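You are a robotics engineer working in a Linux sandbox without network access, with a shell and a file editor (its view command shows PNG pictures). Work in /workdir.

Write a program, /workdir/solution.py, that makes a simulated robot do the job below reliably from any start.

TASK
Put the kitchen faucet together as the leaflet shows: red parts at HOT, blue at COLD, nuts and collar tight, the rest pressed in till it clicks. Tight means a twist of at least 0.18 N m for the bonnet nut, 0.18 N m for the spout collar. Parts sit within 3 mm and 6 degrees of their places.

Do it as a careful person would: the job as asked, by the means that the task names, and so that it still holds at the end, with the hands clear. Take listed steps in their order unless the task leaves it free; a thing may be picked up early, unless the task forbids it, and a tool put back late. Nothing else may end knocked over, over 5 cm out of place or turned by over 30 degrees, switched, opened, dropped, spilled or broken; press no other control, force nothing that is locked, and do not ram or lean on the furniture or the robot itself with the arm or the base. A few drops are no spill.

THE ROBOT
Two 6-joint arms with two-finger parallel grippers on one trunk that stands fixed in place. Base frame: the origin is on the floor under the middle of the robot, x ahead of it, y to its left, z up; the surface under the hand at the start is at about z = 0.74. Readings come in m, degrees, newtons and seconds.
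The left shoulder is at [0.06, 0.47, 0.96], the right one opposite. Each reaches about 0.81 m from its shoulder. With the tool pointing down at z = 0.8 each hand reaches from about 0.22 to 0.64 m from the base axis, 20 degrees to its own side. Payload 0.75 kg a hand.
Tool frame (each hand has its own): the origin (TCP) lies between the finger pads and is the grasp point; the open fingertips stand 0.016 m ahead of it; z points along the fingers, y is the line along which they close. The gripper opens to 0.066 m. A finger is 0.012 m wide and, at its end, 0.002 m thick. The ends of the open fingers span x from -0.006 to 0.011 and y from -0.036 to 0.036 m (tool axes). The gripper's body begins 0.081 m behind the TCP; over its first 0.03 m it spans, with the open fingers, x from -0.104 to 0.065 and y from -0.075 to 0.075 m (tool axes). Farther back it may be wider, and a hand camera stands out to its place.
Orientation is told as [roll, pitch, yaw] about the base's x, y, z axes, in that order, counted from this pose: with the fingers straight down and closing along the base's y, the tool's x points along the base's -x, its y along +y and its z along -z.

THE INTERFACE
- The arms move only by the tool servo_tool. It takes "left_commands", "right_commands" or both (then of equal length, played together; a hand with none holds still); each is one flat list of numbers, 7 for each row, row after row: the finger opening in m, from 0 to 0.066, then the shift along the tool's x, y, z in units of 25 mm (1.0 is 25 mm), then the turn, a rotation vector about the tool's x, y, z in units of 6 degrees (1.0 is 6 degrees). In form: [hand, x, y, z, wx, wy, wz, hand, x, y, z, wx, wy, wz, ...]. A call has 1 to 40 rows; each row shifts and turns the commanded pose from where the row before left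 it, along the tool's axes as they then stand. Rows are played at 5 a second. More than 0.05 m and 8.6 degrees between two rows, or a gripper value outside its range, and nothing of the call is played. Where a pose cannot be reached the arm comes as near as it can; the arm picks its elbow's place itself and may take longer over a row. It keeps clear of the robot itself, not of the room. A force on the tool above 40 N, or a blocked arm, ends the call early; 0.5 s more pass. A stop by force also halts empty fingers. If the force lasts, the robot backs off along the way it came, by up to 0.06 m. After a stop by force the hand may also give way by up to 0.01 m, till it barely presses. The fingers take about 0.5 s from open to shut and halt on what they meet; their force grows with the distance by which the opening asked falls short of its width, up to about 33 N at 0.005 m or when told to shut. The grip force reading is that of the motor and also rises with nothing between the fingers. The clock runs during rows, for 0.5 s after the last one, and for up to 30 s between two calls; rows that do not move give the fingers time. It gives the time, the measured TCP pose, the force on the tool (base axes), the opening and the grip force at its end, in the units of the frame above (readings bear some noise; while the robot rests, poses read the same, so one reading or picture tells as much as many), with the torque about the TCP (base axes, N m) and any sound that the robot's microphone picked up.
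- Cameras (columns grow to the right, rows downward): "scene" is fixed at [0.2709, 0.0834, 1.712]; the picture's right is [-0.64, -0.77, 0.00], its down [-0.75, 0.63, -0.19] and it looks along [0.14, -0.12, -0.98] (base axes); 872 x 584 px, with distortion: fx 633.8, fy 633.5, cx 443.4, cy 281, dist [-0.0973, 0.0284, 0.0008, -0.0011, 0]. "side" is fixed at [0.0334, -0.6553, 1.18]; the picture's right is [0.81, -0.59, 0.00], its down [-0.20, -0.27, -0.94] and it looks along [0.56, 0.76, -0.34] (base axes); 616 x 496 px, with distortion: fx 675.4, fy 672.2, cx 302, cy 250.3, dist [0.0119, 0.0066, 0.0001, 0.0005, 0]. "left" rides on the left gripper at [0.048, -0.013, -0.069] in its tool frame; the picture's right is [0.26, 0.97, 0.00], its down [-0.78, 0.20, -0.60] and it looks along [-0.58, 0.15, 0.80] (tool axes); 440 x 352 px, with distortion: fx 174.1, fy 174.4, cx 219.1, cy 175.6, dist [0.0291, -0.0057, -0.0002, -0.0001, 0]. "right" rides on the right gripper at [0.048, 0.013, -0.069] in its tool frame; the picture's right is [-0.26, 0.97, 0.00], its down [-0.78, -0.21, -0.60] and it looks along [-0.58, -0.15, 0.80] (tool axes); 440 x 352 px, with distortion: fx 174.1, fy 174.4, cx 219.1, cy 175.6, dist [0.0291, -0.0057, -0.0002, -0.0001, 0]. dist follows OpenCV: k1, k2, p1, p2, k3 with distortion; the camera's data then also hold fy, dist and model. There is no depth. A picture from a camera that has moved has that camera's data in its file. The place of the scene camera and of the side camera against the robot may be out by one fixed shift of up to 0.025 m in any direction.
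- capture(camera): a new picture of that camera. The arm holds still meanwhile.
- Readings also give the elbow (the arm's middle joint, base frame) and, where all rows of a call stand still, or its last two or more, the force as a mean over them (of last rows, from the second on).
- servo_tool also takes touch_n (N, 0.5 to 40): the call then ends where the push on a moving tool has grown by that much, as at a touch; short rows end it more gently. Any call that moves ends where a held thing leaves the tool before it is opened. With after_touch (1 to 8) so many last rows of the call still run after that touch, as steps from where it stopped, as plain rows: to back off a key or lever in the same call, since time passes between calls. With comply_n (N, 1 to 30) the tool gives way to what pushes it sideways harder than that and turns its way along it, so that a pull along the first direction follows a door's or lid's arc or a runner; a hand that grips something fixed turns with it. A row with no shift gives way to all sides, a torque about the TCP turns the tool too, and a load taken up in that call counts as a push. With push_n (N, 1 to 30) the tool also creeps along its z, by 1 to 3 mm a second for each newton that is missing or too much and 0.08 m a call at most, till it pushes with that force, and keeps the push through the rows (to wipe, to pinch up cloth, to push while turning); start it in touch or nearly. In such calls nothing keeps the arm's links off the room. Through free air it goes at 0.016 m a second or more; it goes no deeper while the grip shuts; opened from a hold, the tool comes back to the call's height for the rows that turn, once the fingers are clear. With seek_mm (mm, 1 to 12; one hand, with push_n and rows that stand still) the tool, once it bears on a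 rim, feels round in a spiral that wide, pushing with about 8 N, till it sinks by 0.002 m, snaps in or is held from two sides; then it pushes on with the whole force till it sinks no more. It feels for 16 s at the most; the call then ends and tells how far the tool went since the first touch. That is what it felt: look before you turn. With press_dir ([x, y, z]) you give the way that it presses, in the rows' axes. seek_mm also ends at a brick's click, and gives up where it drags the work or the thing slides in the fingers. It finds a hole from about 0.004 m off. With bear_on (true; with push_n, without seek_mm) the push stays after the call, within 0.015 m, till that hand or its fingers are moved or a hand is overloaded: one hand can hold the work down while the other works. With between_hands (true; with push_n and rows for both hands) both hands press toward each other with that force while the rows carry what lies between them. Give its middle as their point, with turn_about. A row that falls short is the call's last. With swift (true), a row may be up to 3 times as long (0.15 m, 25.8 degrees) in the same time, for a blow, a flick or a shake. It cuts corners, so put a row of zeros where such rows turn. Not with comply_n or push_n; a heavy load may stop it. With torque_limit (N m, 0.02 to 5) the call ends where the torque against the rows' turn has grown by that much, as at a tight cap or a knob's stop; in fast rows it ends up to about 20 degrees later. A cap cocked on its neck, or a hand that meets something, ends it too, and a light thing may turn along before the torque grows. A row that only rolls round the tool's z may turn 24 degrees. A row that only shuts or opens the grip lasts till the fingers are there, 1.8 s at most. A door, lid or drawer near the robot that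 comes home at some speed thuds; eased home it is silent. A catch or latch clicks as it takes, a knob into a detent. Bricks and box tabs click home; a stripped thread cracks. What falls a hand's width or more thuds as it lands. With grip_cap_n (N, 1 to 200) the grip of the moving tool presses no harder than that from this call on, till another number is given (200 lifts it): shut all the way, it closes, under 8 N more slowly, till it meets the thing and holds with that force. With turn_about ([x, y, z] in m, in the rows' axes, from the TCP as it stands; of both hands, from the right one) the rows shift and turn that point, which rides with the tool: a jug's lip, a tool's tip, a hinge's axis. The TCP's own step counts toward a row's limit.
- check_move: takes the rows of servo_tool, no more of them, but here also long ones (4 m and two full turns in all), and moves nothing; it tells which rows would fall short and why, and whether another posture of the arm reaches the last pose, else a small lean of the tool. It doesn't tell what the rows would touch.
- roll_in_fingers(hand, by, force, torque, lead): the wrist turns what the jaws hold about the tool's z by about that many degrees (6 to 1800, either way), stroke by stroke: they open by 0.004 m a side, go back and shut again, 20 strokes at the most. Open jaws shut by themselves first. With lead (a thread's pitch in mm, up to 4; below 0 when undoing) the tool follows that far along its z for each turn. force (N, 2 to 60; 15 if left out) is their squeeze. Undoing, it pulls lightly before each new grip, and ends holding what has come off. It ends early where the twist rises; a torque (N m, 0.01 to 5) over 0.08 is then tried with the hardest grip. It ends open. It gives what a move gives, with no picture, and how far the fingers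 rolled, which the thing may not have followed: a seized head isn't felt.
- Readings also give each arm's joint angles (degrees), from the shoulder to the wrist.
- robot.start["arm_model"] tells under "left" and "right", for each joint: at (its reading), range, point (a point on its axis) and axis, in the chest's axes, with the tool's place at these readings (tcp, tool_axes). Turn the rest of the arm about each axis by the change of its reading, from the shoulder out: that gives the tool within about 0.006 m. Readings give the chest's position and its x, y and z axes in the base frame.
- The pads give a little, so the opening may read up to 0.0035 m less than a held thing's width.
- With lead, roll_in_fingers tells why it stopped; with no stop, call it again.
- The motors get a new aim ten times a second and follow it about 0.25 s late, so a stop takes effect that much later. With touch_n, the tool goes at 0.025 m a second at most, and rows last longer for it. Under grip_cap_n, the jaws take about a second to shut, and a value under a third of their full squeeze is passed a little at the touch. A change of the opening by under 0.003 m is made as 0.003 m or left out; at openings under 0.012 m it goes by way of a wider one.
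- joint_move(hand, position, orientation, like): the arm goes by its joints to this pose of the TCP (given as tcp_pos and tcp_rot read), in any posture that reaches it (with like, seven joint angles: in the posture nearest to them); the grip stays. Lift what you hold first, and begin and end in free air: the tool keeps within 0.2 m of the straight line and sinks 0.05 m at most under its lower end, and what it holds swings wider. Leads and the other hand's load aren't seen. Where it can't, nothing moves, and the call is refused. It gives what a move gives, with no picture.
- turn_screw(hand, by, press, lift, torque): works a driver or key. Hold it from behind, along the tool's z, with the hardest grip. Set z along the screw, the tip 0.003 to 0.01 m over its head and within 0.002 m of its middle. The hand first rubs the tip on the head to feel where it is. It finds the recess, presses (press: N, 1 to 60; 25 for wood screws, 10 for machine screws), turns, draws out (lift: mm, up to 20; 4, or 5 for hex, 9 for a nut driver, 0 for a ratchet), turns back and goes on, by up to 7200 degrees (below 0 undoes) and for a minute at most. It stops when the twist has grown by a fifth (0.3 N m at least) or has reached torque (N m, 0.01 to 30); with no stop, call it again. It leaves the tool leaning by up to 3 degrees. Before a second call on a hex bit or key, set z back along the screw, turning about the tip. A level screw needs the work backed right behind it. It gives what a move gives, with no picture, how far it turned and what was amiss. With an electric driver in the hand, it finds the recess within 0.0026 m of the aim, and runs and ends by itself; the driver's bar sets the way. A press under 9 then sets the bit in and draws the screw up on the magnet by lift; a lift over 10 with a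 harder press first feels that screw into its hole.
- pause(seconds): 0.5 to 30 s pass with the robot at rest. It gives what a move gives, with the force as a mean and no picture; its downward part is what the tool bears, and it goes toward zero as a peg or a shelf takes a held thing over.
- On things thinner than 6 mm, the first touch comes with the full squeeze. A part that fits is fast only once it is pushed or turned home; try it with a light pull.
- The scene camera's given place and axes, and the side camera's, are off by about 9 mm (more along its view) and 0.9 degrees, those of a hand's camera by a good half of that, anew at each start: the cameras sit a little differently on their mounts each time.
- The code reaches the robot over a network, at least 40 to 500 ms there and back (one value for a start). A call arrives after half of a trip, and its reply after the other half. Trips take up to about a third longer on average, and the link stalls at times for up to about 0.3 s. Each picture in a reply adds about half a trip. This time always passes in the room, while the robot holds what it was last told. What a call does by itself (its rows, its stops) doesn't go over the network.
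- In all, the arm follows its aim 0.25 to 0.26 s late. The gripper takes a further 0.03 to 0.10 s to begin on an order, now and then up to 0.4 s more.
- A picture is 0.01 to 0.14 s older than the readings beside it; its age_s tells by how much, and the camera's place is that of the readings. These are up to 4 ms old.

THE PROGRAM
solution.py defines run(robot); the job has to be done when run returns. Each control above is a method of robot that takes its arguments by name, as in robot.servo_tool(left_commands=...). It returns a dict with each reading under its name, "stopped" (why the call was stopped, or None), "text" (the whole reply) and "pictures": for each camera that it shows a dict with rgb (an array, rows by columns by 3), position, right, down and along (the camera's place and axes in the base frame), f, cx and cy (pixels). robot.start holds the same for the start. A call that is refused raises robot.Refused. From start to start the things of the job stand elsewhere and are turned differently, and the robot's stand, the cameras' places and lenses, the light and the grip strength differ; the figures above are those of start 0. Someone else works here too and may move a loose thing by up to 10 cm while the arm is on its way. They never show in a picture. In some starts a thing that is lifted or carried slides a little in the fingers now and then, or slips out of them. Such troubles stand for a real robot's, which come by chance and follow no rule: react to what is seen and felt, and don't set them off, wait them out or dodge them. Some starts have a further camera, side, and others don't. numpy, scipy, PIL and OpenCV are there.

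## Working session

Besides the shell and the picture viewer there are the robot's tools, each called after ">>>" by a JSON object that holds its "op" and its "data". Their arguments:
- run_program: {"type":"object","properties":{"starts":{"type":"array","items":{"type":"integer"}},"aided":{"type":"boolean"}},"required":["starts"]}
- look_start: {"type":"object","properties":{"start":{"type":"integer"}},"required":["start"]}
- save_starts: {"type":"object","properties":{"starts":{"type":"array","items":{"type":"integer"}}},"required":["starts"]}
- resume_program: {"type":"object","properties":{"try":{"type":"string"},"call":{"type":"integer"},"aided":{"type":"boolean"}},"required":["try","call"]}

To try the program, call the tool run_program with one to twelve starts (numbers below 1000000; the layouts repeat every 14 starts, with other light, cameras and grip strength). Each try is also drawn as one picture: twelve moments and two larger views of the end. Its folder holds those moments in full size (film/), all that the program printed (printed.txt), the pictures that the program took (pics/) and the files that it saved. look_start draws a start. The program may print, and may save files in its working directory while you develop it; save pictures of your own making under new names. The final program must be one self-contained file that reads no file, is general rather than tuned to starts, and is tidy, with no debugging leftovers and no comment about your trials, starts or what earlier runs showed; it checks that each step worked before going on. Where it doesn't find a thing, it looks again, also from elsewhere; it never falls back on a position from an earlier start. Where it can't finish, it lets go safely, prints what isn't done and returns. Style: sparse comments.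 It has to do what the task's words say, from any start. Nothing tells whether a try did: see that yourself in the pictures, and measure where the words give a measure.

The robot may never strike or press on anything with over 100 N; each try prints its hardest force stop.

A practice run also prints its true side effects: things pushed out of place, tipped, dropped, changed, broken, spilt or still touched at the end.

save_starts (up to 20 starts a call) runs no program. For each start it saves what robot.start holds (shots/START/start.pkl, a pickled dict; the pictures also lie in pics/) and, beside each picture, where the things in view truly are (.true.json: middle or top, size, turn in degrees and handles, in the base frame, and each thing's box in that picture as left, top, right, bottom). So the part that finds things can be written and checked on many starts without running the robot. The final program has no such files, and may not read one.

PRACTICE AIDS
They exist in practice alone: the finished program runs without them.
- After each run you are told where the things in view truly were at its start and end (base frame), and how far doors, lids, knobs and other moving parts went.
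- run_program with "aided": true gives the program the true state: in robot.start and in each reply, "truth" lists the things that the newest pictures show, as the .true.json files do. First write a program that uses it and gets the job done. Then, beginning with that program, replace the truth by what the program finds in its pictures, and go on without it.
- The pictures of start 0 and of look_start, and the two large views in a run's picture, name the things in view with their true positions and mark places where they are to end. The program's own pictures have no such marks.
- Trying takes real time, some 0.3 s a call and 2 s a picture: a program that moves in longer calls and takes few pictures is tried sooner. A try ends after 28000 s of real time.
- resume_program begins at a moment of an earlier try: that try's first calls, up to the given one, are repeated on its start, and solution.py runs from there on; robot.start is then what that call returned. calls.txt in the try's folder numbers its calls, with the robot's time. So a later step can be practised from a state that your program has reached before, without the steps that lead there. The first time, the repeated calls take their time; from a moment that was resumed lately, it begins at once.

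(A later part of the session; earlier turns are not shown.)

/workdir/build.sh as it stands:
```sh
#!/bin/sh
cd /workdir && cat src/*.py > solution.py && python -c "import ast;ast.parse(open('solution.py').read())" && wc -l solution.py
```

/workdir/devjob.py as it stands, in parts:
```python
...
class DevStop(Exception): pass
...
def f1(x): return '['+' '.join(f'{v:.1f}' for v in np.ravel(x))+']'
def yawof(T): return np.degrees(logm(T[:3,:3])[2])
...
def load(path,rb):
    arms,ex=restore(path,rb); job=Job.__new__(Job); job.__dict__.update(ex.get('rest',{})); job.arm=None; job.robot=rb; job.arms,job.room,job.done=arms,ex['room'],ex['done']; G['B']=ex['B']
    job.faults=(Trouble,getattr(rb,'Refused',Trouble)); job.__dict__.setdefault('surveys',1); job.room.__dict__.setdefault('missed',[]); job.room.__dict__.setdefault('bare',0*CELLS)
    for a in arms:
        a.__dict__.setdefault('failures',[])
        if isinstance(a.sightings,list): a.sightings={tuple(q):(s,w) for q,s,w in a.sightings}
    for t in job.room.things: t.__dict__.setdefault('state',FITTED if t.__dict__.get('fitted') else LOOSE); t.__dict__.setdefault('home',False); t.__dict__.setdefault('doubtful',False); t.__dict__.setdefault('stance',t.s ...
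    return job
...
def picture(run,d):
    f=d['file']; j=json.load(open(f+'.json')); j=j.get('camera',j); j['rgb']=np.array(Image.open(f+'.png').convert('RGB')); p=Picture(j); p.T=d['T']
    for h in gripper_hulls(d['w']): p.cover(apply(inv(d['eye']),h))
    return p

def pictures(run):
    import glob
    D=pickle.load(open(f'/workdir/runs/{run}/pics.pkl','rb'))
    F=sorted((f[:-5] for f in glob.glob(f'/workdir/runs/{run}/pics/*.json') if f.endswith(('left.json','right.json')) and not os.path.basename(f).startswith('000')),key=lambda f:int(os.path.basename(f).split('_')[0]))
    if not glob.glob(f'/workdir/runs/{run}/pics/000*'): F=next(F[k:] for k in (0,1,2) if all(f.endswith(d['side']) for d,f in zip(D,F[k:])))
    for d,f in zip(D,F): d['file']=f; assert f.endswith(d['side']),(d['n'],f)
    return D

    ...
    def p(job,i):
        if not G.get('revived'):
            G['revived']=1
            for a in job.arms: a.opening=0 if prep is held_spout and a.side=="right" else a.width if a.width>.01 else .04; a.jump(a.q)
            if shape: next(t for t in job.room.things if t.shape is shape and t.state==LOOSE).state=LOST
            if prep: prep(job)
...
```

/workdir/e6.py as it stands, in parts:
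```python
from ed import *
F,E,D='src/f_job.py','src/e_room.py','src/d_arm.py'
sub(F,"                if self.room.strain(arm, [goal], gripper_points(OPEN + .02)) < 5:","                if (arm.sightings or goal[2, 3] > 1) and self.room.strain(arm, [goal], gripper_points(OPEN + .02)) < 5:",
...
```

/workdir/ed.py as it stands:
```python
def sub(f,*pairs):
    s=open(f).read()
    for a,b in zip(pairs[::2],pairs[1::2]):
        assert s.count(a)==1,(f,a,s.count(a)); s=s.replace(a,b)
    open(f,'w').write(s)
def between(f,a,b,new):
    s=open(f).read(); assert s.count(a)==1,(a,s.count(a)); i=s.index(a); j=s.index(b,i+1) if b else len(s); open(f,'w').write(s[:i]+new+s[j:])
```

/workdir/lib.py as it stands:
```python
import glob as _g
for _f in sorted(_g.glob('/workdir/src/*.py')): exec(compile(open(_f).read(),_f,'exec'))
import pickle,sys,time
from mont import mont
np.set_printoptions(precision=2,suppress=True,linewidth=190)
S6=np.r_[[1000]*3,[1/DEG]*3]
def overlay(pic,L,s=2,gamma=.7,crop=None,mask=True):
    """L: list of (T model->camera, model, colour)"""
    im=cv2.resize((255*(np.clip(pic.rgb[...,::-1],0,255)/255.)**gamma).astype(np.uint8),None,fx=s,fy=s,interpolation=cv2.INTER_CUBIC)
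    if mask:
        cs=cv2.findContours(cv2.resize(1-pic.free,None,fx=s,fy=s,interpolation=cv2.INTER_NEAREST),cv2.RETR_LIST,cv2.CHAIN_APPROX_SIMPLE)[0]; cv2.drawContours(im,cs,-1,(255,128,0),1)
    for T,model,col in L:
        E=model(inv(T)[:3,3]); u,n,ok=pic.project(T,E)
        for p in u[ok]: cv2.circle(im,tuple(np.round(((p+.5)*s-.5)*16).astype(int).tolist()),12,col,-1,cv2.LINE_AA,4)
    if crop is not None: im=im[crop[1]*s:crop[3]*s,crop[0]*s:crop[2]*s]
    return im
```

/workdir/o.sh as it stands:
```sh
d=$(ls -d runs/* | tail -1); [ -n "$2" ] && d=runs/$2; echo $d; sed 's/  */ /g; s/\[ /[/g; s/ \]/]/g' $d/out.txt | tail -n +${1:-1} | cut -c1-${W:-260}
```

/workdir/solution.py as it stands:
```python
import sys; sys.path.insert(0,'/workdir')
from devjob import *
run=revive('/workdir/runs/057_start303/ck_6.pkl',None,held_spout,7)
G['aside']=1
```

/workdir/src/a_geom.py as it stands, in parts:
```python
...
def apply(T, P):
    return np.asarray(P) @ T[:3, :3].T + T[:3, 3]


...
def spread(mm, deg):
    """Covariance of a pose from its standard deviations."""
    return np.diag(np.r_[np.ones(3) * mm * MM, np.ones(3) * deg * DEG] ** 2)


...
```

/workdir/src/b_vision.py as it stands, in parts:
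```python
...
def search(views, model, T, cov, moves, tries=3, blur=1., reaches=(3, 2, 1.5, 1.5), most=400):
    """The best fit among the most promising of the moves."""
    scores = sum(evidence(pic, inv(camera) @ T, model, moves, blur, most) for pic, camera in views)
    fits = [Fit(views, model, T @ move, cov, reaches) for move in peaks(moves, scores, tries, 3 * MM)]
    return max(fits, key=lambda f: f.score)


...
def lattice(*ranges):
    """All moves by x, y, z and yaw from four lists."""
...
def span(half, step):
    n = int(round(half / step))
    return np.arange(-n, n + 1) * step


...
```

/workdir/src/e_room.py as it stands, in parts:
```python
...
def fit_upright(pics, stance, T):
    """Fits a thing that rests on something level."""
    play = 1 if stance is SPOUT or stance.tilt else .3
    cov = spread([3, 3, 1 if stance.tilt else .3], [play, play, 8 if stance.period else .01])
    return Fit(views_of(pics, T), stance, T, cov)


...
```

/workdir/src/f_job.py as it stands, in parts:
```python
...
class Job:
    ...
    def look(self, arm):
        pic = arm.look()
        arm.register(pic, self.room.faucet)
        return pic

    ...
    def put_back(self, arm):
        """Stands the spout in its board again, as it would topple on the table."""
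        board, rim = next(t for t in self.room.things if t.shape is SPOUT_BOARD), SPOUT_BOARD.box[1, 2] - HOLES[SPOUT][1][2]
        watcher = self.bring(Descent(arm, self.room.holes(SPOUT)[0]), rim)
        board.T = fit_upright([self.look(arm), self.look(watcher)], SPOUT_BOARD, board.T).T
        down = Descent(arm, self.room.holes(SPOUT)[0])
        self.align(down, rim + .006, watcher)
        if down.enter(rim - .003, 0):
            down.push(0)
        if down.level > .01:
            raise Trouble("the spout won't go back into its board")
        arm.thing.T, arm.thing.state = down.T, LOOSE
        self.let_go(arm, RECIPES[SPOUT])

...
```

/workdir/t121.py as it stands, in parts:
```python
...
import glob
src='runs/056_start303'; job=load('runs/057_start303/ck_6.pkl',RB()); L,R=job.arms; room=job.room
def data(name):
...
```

```bash
cd /workdir && W=200 sh o.sh 1 | grep -v "TRUTH\|FINAL" | head -70
```

```text
runs/062_start303
712 t1313 inspect reg[0.1 0.2 -0.2] q 0.53 s 54 d [1.2 0.0 -1.2 -0.1 -0.1 0.1] w 17.2 foot[35.0 -92.8 10.4] tilt[-0.8 1.4] yaw 5.4 | true-est [1.2 3.6 -23.4] yaw 3 tilt 2
719 t1317 inspect-SLID reg[-0.0 0.0 0.0] q 0.71 s 262 d [15.6 -0.2 17.4 1.9 0.4 1.8] w 17.2 foot[41.4 -88.1 -29.0] tilt[-1.1 1.1] yaw 2.0 | true-est [0.8 2.0 -1.0] yaw 2 tilt 1
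725 t1325 inspect reg[-0.3 0.2 -0.0] q 0.68 s 254 d [0.3 -0.1 -0.3 0.3 0.1 0.3] w 17.2 foot[38.5 -87.1 -44.2] tilt[-0.0 0.0] yaw 4.7 | true-est [2.6 -0.1 1.2] yaw 5 tilt 0
729 t1344 SEEK r F[-4.1 -0.3 -2.5] Mz -0.08 w 17.4 foot[39.1 -97.2 -53.2] tilt[0.1 -0.8] yaw 4.7 []
729 t1344 GAVE UP the spout won't go back into its board
730 t1347 way r 0 rows 283 nodes 266 edges 4.5s toll -
730 t1347 TROUBLE no free way for the right hand to [0.04 -0.19 0.95]
738 t1358 inspect-SLID reg[-0.1 0.0 0.0] q 0.77 s 283 d [-1.0 -0.1 0.8 2.0 -4.6 1.1] w 17.2 foot[36.5 -78.6 -9.6] tilt[0.1 -4.6] yaw 2.6 | true-est [2.7 -8.6 2.6] yaw 2 tilt 5
743 t1366 inspect reg[-0.3 0.1 0.0] q 0.64 s 231 d [-0.4 -0.1 0.9 0.1 -0.6 0.4] w 17.2 foot[36.9 -86.5 -46.5] tilt[0.1 -0.3] yaw 4.9 | true-est [3.1 -0.7 2.5] yaw 5 tilt 0
750 t1373 inspect reg[-0.1 0.1 -0.0] q 0.61 s 221 d [0.3 0.1 -0.7 -2.6 0.8 -2.8] w 17.2 foot[39.0 -90.0 -42.5] tilt[-0.1 0.7] yaw 8.7 | true-est [2.0 1.8 2.5] yaw 5 tilt 0
755 t1378 inspect reg[-0.1 0.0 -0.1] q 0.64 s 237 d [-0.5 -0.0 0.3 2.4 -0.4 2.7] w 17.2 foot[37.8 -86.2 -45.3] tilt[0.2 -0.5] yaw 1.3 | true-est [3.4 -0.9 2.3] yaw 1 tilt 1
764 t1403 SEEK r F[-6.5 -1.5 -1.9] Mz -0.12 w 17.4 foot[40.1 -97.3 -53.9] tilt[-0.2 -0.9] yaw 4.5 []
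764 t1403 TROUBLE the spout won't go back into its board
773 t1412 inspect-SLID reg[-0.0 0.0 0.0] q 0.58 s 220 d [-5.1 -0.2 -3.1 -2.3 -4.9 -3.7] w 17.2 foot[37.7 -76.4 -2.0] tilt[0.4 -5.0] yaw 9.0 | true-est [3.5 -8.8 -3.0] yaw 3 tilt 6
781 t1423 inspect reg[-0.3 0.1 0.0] q 0.59 s 218 d [0.6 -0.0 0.7 3.9 -0.7 5.6] w 17.2 foot[39.2 -85.6 -44.5] tilt[-0.1 -0.6] yaw -1.6 | true-est [2.0 -0.5 -1.5] yaw -1 tilt 1
785 t1426 inspect reg[-0.0 -0.0 0.0] q 0.54 s 188 d [-0.9 0.2 -2.9 -0.2 0.5 -0.2] w 17.2 foot[38.2 -88.7 -42.2] tilt[-0.3 0.5] yaw 5.5 | true-est [1.8 2.5 -4.8] yaw 6 tilt 0
792 t1433 inspect reg[-0.1 0.0 0.0] q 0.52 s 192 d [0.7 -0.1 1.9 0.5 -0.6 0.7] w 17.2 foot[37.8 -85.3 -46.9] tilt[0.2 -0.5] yaw 4.8 | true-est [3.2 0.1 -1.1] yaw 6 tilt 1
800 t1456 SEEK r F[0.8 0.4 -3.0] Mz 0.05 w 17.2 foot[40.2 -93.9 -49.8] tilt[-0.5 -0.7] yaw 4.1 []
800 t1456 TROUBLE the spout won't go back into its board
804 t1459 END done 6 cpu 25
```

```bash
cd /workdir && cat > t128.py <<'EOF'
from devjob import *
class RB: n=0
run='062_start303'; D=pictures(run); job=load('runs/057_start303/ck_6.pkl',RB())
b=next(t for t in job.room.things if t.shape is SPOUT_BOARD); print(f1(b.p*1000),yawof(b.T))
ims=[]
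for i,d in enumerate(D):
    if d['tag']=='' and d['side']=='right':
        pics=[picture(run,x) for x in D[i:i+2]]
        f=fit_upright(pics,SPOUT_BOARD,b.T)
        g=search([(p,p.T) for p in pics],SPOUT_BOARD,b.T,spread([3,3,.3],[.3,.3,3]),lattice(*[span(.01,.002)]*2,[0],span(6*DEG,1.5*DEG)),8)
        print(d['n'],*[f"{f1(x.T[:3,3]*1000)} {yawof(x.T):.1f} q{x.quality:.2f} s{x.support:.0f} hole {f1(apply(x.T,HOLES[SPOUT][1])*1000)} |" for x in (f,g)])
        if len(ims)<2: ims+=[overlay(p,[(inv(p.T)@f.T,SPOUT_BOARD,(0,0,255)),(inv(p.T)@g.T,SPOUT_BOARD,(0,255,0))]) for p in pics]
cv2.imwrite('v/a.png',np.hstack(ims))
EOF
python t128.py
```

```text
[-35.1 -213.3 740.5] 5.010410195213553
715 [-35.1 -213.3 740.5] 5.0 q0.00 s0 hole [38.0 -188.8 742.7] | [-37.1 -216.3 740.5] 2.7 q0.87 s42 hole [37.0 -194.9 742.6] |
734 [-35.1 -213.3 740.5] 5.0 q0.00 s0 hole [38.0 -188.8 742.7] | [-36.7 -216.3 740.5] 3.0 q0.87 s41 hole [37.3 -194.4 742.6] |
769 [-35.1 -213.3 740.5] 5.0 q0.00 s0 hole [38.0 -188.8 742.7] | [-36.5 -217.0 740.5] 2.5 q0.87 s40 hole [37.6 -195.7 742.7] |
```

View /workdir/v/a.png

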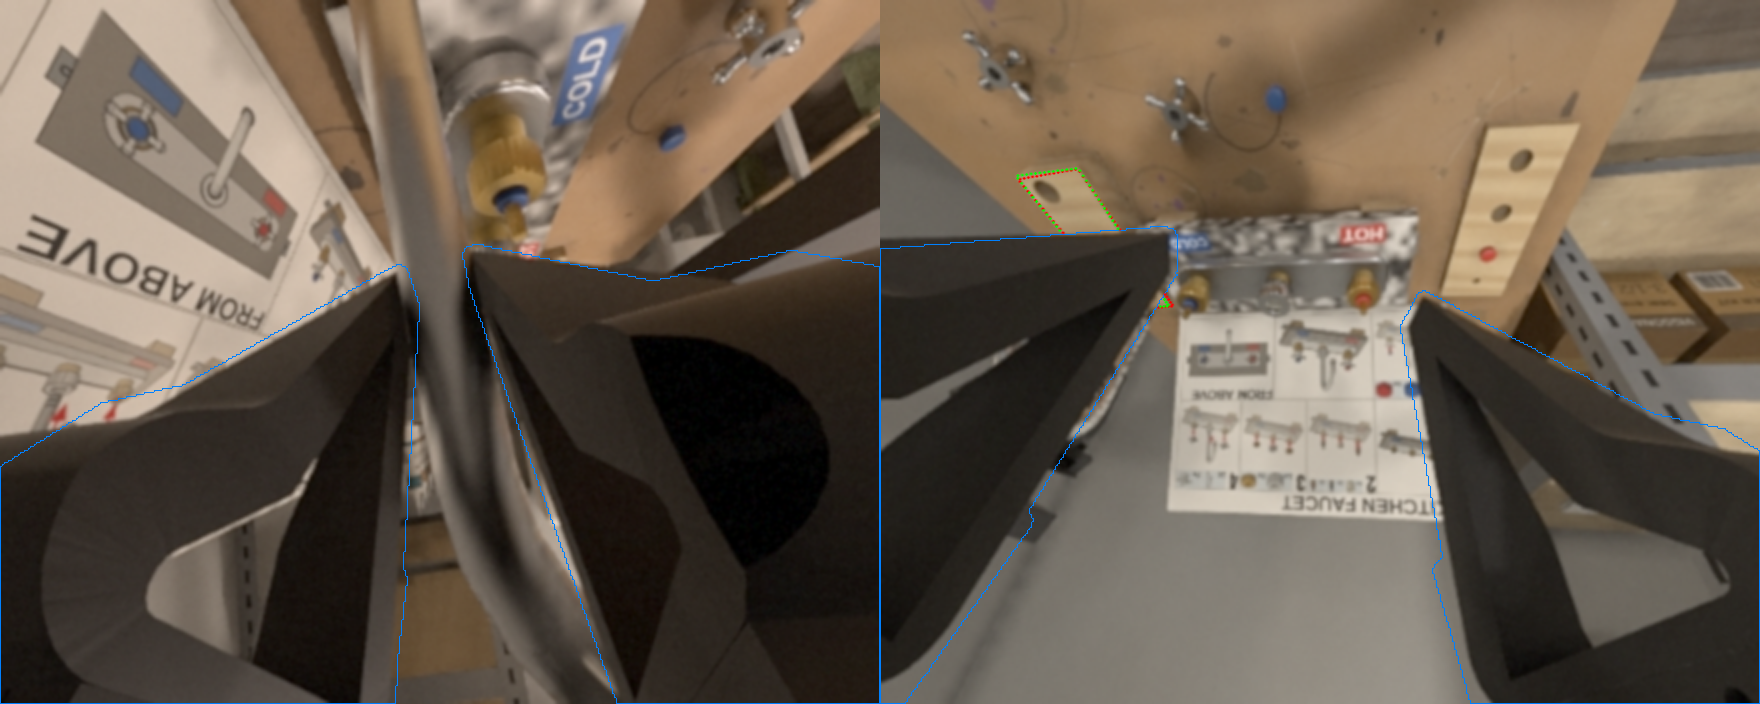

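```bash
cd /workdir && sed -i 's/f=fit_upright(pics,SPOUT_BOARD,b.T)/f=Fit([(pics[1],pics[1].T)],SPOUT_BOARD,b.T,spread([4,4,.3],[.3,.3,3]))/' t128.py && python t128.py && python - <<'EOF'
from ed import *
F='src/f_job.py'
sub(F,'''        board.T = fit_upright([self.look(arm), self.look(watcher)], SPOUT_BOARD, board.T).T
''','''        pic = self.look(watcher)
        board.T = Fit([(pic, pic.T)], SPOUT_BOARD, board.T, spread([4, 4, .3], [.3, .3, 3])).T
''')
EOF
```

```text
[-35.1 -213.3 740.5] 5.010410195213553
715 [-36.7 -215.3 740.5] 3.5 q0.86 s41 hole [37.1 -192.7 742.8] | [-37.1 -216.3 740.5] 2.7 q0.87 s42 hole [37.0 -194.9 742.6] |
734 [-36.6 -215.6 740.5] 3.5 q0.87 s41 hole [37.2 -193.0 742.8] | [-36.7 -216.3 740.5] 3.0 q0.87 s41 hole [37.3 -194.4 742.6] |
769 [-36.3 -215.6 740.5] 3.6 q0.85 s38 hole [37.4 -192.9 742.8] | [-36.5 -217.0 740.5] 2.5 q0.87 s40 hole [37.6 -195.7 742.7] |
```

>>> {"op": "resume_program", "data": {"try": "056_start303", "call": 749, "aided": true}}

```text
start 303: the program ran to its end; ended at 1442 s after 96 calls; force stops 0; side effects: none; picture: runs/063_start303/film.png
truly, at the start (base frame, m): red valve cartridge middle [0.416, 0.257, 0.772], turned -92.0 degrees; blue valve cartridge middle [0.471, 0.255, 0.772], turned -92.0 degrees; spout bushing middle [0.4, -0.236, 0.778], turned -85.0 degrees; bonnet nut middle [0.427, 0.128, 0.749], turned -73.0 degrees; bonnet nut middle [0.337, 0.136, 0.749], turned -77.0 degrees; cross handle middle [0.342, -0.071, 0.756], turned -118.0 degrees; cross handle middle [0.3, -0.219, 0.756], turned -69.0 degrees; red index button middle [0.52, 0.252, 0.76], turned -92.0 degrees; blue index button middle [0.565, 0.25, 0.76], turned -92.0 degrees; spout collar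 middle [0.405, 0.016, 0.752], turned -69.0 degrees; gooseneck spout middle [0.491, -0.194, 0.852], turned -85.0 degrees; cartridge board middle [0.488, 0.254, 0.749], turned -92.0 degrees; spout board middle [0.474, -0.213, 0.762], turned -85.0 degrees; faucet leaflet middle [0.715, 0.016, 0.873], turned -89.0 degrees
truly, at the end (base frame, m): red valve cartridge middle [0.51, 0.101, 0.838], turned -105.0 degrees; blue valve cartridge middle [0.51, -0.102, 0.838], turned 166.0 degrees; bonnet nut middle [0.51, -0.102, 0.834], turned 140.0 degrees; bonnet nut middle [0.51, 0.101, 0.834], turned -87.0 degrees; cross handle middle [0.342, -0.071, 0.756], turned -118.0 degrees; cross handle middle [0.3, -0.219, 0.756], turned -69.0 degrees; red index button middle [0.517, 0.253, 0.76], turned -92.0 degrees; blue index button middle [0.342, 0.021, 0.748], turned -115.0 degrees; spout collar middle [0.51, 0.0, 0.837], turned -87.0 degrees; gooseneck spout middle [0.455, 0.0, 0.918], turned -90.0 degrees; spout board middle [0.472, -0.217, 0.762], turned -87.0 degrees; cartridge board middle [0.484, 0.254, 0.749], turned -92.0 degrees
done 7
```

```bash
cd /workdir && W=200 sh o.sh 1 | grep -v "TRUTH\|FINAL" | head -70
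```

```text
runs/063_start303
712 t1313 inspect reg[0.1 0.3 -0.2] q 0.54 s 55 d [1.1 0.1 -1.2 -0.0 0.0 0.0] w 17.2 foot[34.5 -93.1 10.1] tilt[-0.8 1.4] yaw 5.4 | true-est [1.7 3.9 -23.1] yaw 3 tilt 2
718 t1317 inspect-SLID reg[-0.0 0.0 0.0] q 0.73 s 270 d [15.4 -0.2 17.1 1.9 0.4 1.8] w 17.2 foot[41.6 -88.4 -28.8] tilt[-1.2 1.2] yaw 2.0 | true-est [0.7 2.3 -1.2] yaw 2 tilt 1
726 t1327 inspect reg[-0.3 0.2 -0.0] q 0.65 s 232 d [0.3 -0.1 -0.1 -0.3 0.3 -0.2] w 17.2 foot[37.6 -91.4 -43.6] tilt[-0.2 0.2] yaw 4.1 | true-est [2.5 0.2 0.6] yaw 4 tilt 0
731 t1341 PUT BACK | true-est [-0.7 -1.9 0.0] yaw 3 tilt 1
731 t1341 STEP 6 spout cpu 6
731 t1341 pick right spout [36.9 -192.9 742.0] az 83 lean 45 strain 3.3
734 t1348 locate reg[0.1 -0.1 0.3] q 0.68 s 80 alt [] d [-1.3 -1.7 -4.5] | true-est [0.5 -0.0 -0.1] yaw 3 tilt 1
737 t1352 locate reg[-0.1 0.2 0.1] q 0.75 s 69 alt [] d [0.8 -0.2 2.1] | true-est [-0.3 0.2 -0.0] yaw 3 tilt 1
740 t1356 locate reg[0.3 0.1 0.2] q 0.76 s 60 alt [] d [0.0 0.7 -0.5] | true-est [-0.3 -0.4 -0.0] yaw 3 tilt 1
743 t1362 grip r F[-7.9 -2.8 2.1] Mz -0.09 w 17.2 32.6 
748 t1371 inspect reg[-0.2 -0.1 -0.3] q 0.68 s 61 d [-1.8 -0.1 -2.0 0.1 0.2 -0.0] w 17.2 foot[36.8 -95.7 20.1] tilt[-0.7 -0.0] yaw 0.3 | true-est [1.4 0.6 -2.1] yaw 2 tilt 1
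748 t1371 way r 12 rows 65 nodes 7 edges 0.6s toll 0.6
753 t1378 inspect reg[0.3 -0.2 0.1] q 0.54 s 293 d [0.6 -0.1 2.6 -0.8 -0.2 -0.9] w 17.2 foot[-0.8 0.3 53.3] tilt[0.2 0.5] yaw 1.2 | true-est [3.8 0.9 0.7] yaw 2 tilt 1
761 t1387 inspect reg[-0.3 0.2 -0.1] q 0.52 s 281 d [-0.5 0.1 -0.9 -0.2 0.3 -0.2] w 17.2 foot[-1.8 -2.2 18.1] tilt[0.3 0.6] yaw 0.4 | true-est [2.8 1.4 0.9] yaw 1 tilt 1
768 t1394 inspect reg[-0.1 0.1 0.0] q 0.52 s 284 d [-0.0 0.0 0.5 -0.4 0.1 -0.5] w 17.2 foot[-0.3 0.1 18.8] tilt[-0.0 0.5] yaw 1.1 | true-est [2.4 0.2 0.2] yaw 1 tilt 1
769 t1398 push 0 r F[10.8 7.6 -4.1] Mz 0.15 w 17.2 foot[-0.7 -0.1 10.7] tilt[-0.0 0.1] yaw 0.3 
770 t1401 push 0 r F[1.8 1.3 1.6] Mz 0.07 w 17.2 foot[-0.1 1.4 -21.7] tilt[-0.2 -0.2] yaw 0.4 
773 t1401 inspect reg[-0.1 0.0 -0.0] q 0.56 s 251 d [0.8 0.0 0.8 0.2 -0.2 0.2] w 17.2 foot[0.0 1.4 -23.0] tilt[-0.3 -0.4] yaw 0.2 | true-est [2.0 -1.2 2.0] yaw 0 tilt 0
780 t1408 inspect reg[-0.1 -0.0 0.0] q 0.55 s 249 d [-0.5 0.0 -0.3 -0.0 -0.0 -0.0] w 17.2 foot[-0.3 1.0 -22.9] tilt[-0.3 -0.5] yaw 0.1 | true-est [2.3 -1.8 1.9] yaw 0 tilt 0
787 t1414 inspect reg[-0.0 -0.0 0.0] q 0.57 s 256 d [0.2 -0.0 0.2 -0.2 0.0 -0.4] w 17.2 foot[-0.7 0.8 -23.6] tilt[-0.1 -0.8] yaw 0.3 | true-est [1.7 -2.6 1.6] yaw 0 tilt 1
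788 t1417 push 4 r F[-1.2 1.0 2.5] Mz -0.11 w 17.2 foot[-1.7 -2.0 -23.9] tilt[0.4 0.5] yaw 0.0 
789 t1419 push 8 r F[0.3 2.7 5.2] Mz -0.09 w 17.2 foot[-1.6 -2.0 -24.4] tilt[0.2 0.4] yaw 0.2 
790 t1420 push 12 r F[2.0 4.7 9.2] Mz -0.12 w 17.2 foot[-1.7 -2.1 -25.6] tilt[0.2 0.5] yaw 0.4 
791 t1421 push 16 r F[9.6 9.4 13.6] Mz 0.08 w 17.2 foot[-1.7 -2.2 -26.2] tilt[0.2 0.5] yaw 0.5 
792 t1422 push 20 r F[9.4 10.7 16.4] Mz -0.05 w 17.2 foot[-1.3 -2.1 -26.5] tilt[0.1 0.4] yaw 0.5 
793 t1424 push 24 r F[7.8 9.0 18.4] Mz -0.05 w 17.2 foot[-1.9 -2.0 -26.7] tilt[0.5 0.2] yaw 0.3 
794 t1425 push 28 r F[13.4 12.3 23.5] Mz 0.17 w 17.2 foot[-1.9 -2.1 -26.9] tilt[0.5 0.2] yaw 0.3 
795 t1426 push 32 r F[6.0 7.9 24.9] Mz -0.25 w 17.2 foot[-1.3 -2.1 -27.9] tilt[0.4 0.2] yaw 0.2 snap
796 t1429 push 0 r F[3.3 3.9 0.7] Mz 0.16 w 17.2 foot[-1.1 -1.6 -28.2] tilt[0.2 0.3] yaw 0.2 
799 t1433 CHECK spout reg[-0.0 -0.2 -0.1] rise -1.1 q 0.64 yaw 0.5 | true-est [2.0 0.2 0.0] yaw 0 tilt 0
804 t1442 END done 7 cpu 20
```

```bash
cd /workdir && sed -i 's/SPOUT_BOARD, board.T, spread(\[4, 4, .3\], \[.3, .3, 3\])/SPOUT_BOARD, board.T, spread([9, 9, .3], [.3, .3, 8])/' src/f_job.py && sed -i 's/spread(\[4,4,.3\],\[.3,.3,3\])/spread([9,9,.3],[.3,.3,8])/' t128.py && python t128.py && ./build.sh && awk 'length>130{print FILENAME": "FNR": "length}' solution.py; (python -m pyflakes solution.py || true) 2>&1 | head; cp -r src old/src_064; cp solution.py old/solution_064.py
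```

```text
[-35.1 -213.3 740.5] 5.010410195213553
715 [-36.7 -215.5 740.5] 3.4 q0.84 s40 hole [37.1 -193.0 742.7] | [-37.1 -216.3 740.5] 2.7 q0.87 s42 hole [37.0 -194.9 742.6] |
734 [-36.6 -215.7 740.5] 3.4 q0.87 s41 hole [37.2 -193.2 742.7] | [-36.7 -216.3 740.5] 3.0 q0.87 s41 hole [37.3 -194.4 742.6] |
769 [-36.4 -215.8 740.5] 3.5 q0.87 s39 hole [37.4 -193.2 742.7] | [-36.5 -217.0 740.5] 2.5 q0.87 s40 hole [37.6 -195.7 742.7] |
2060 solution.py
python3.13: No module named pyflakes
```

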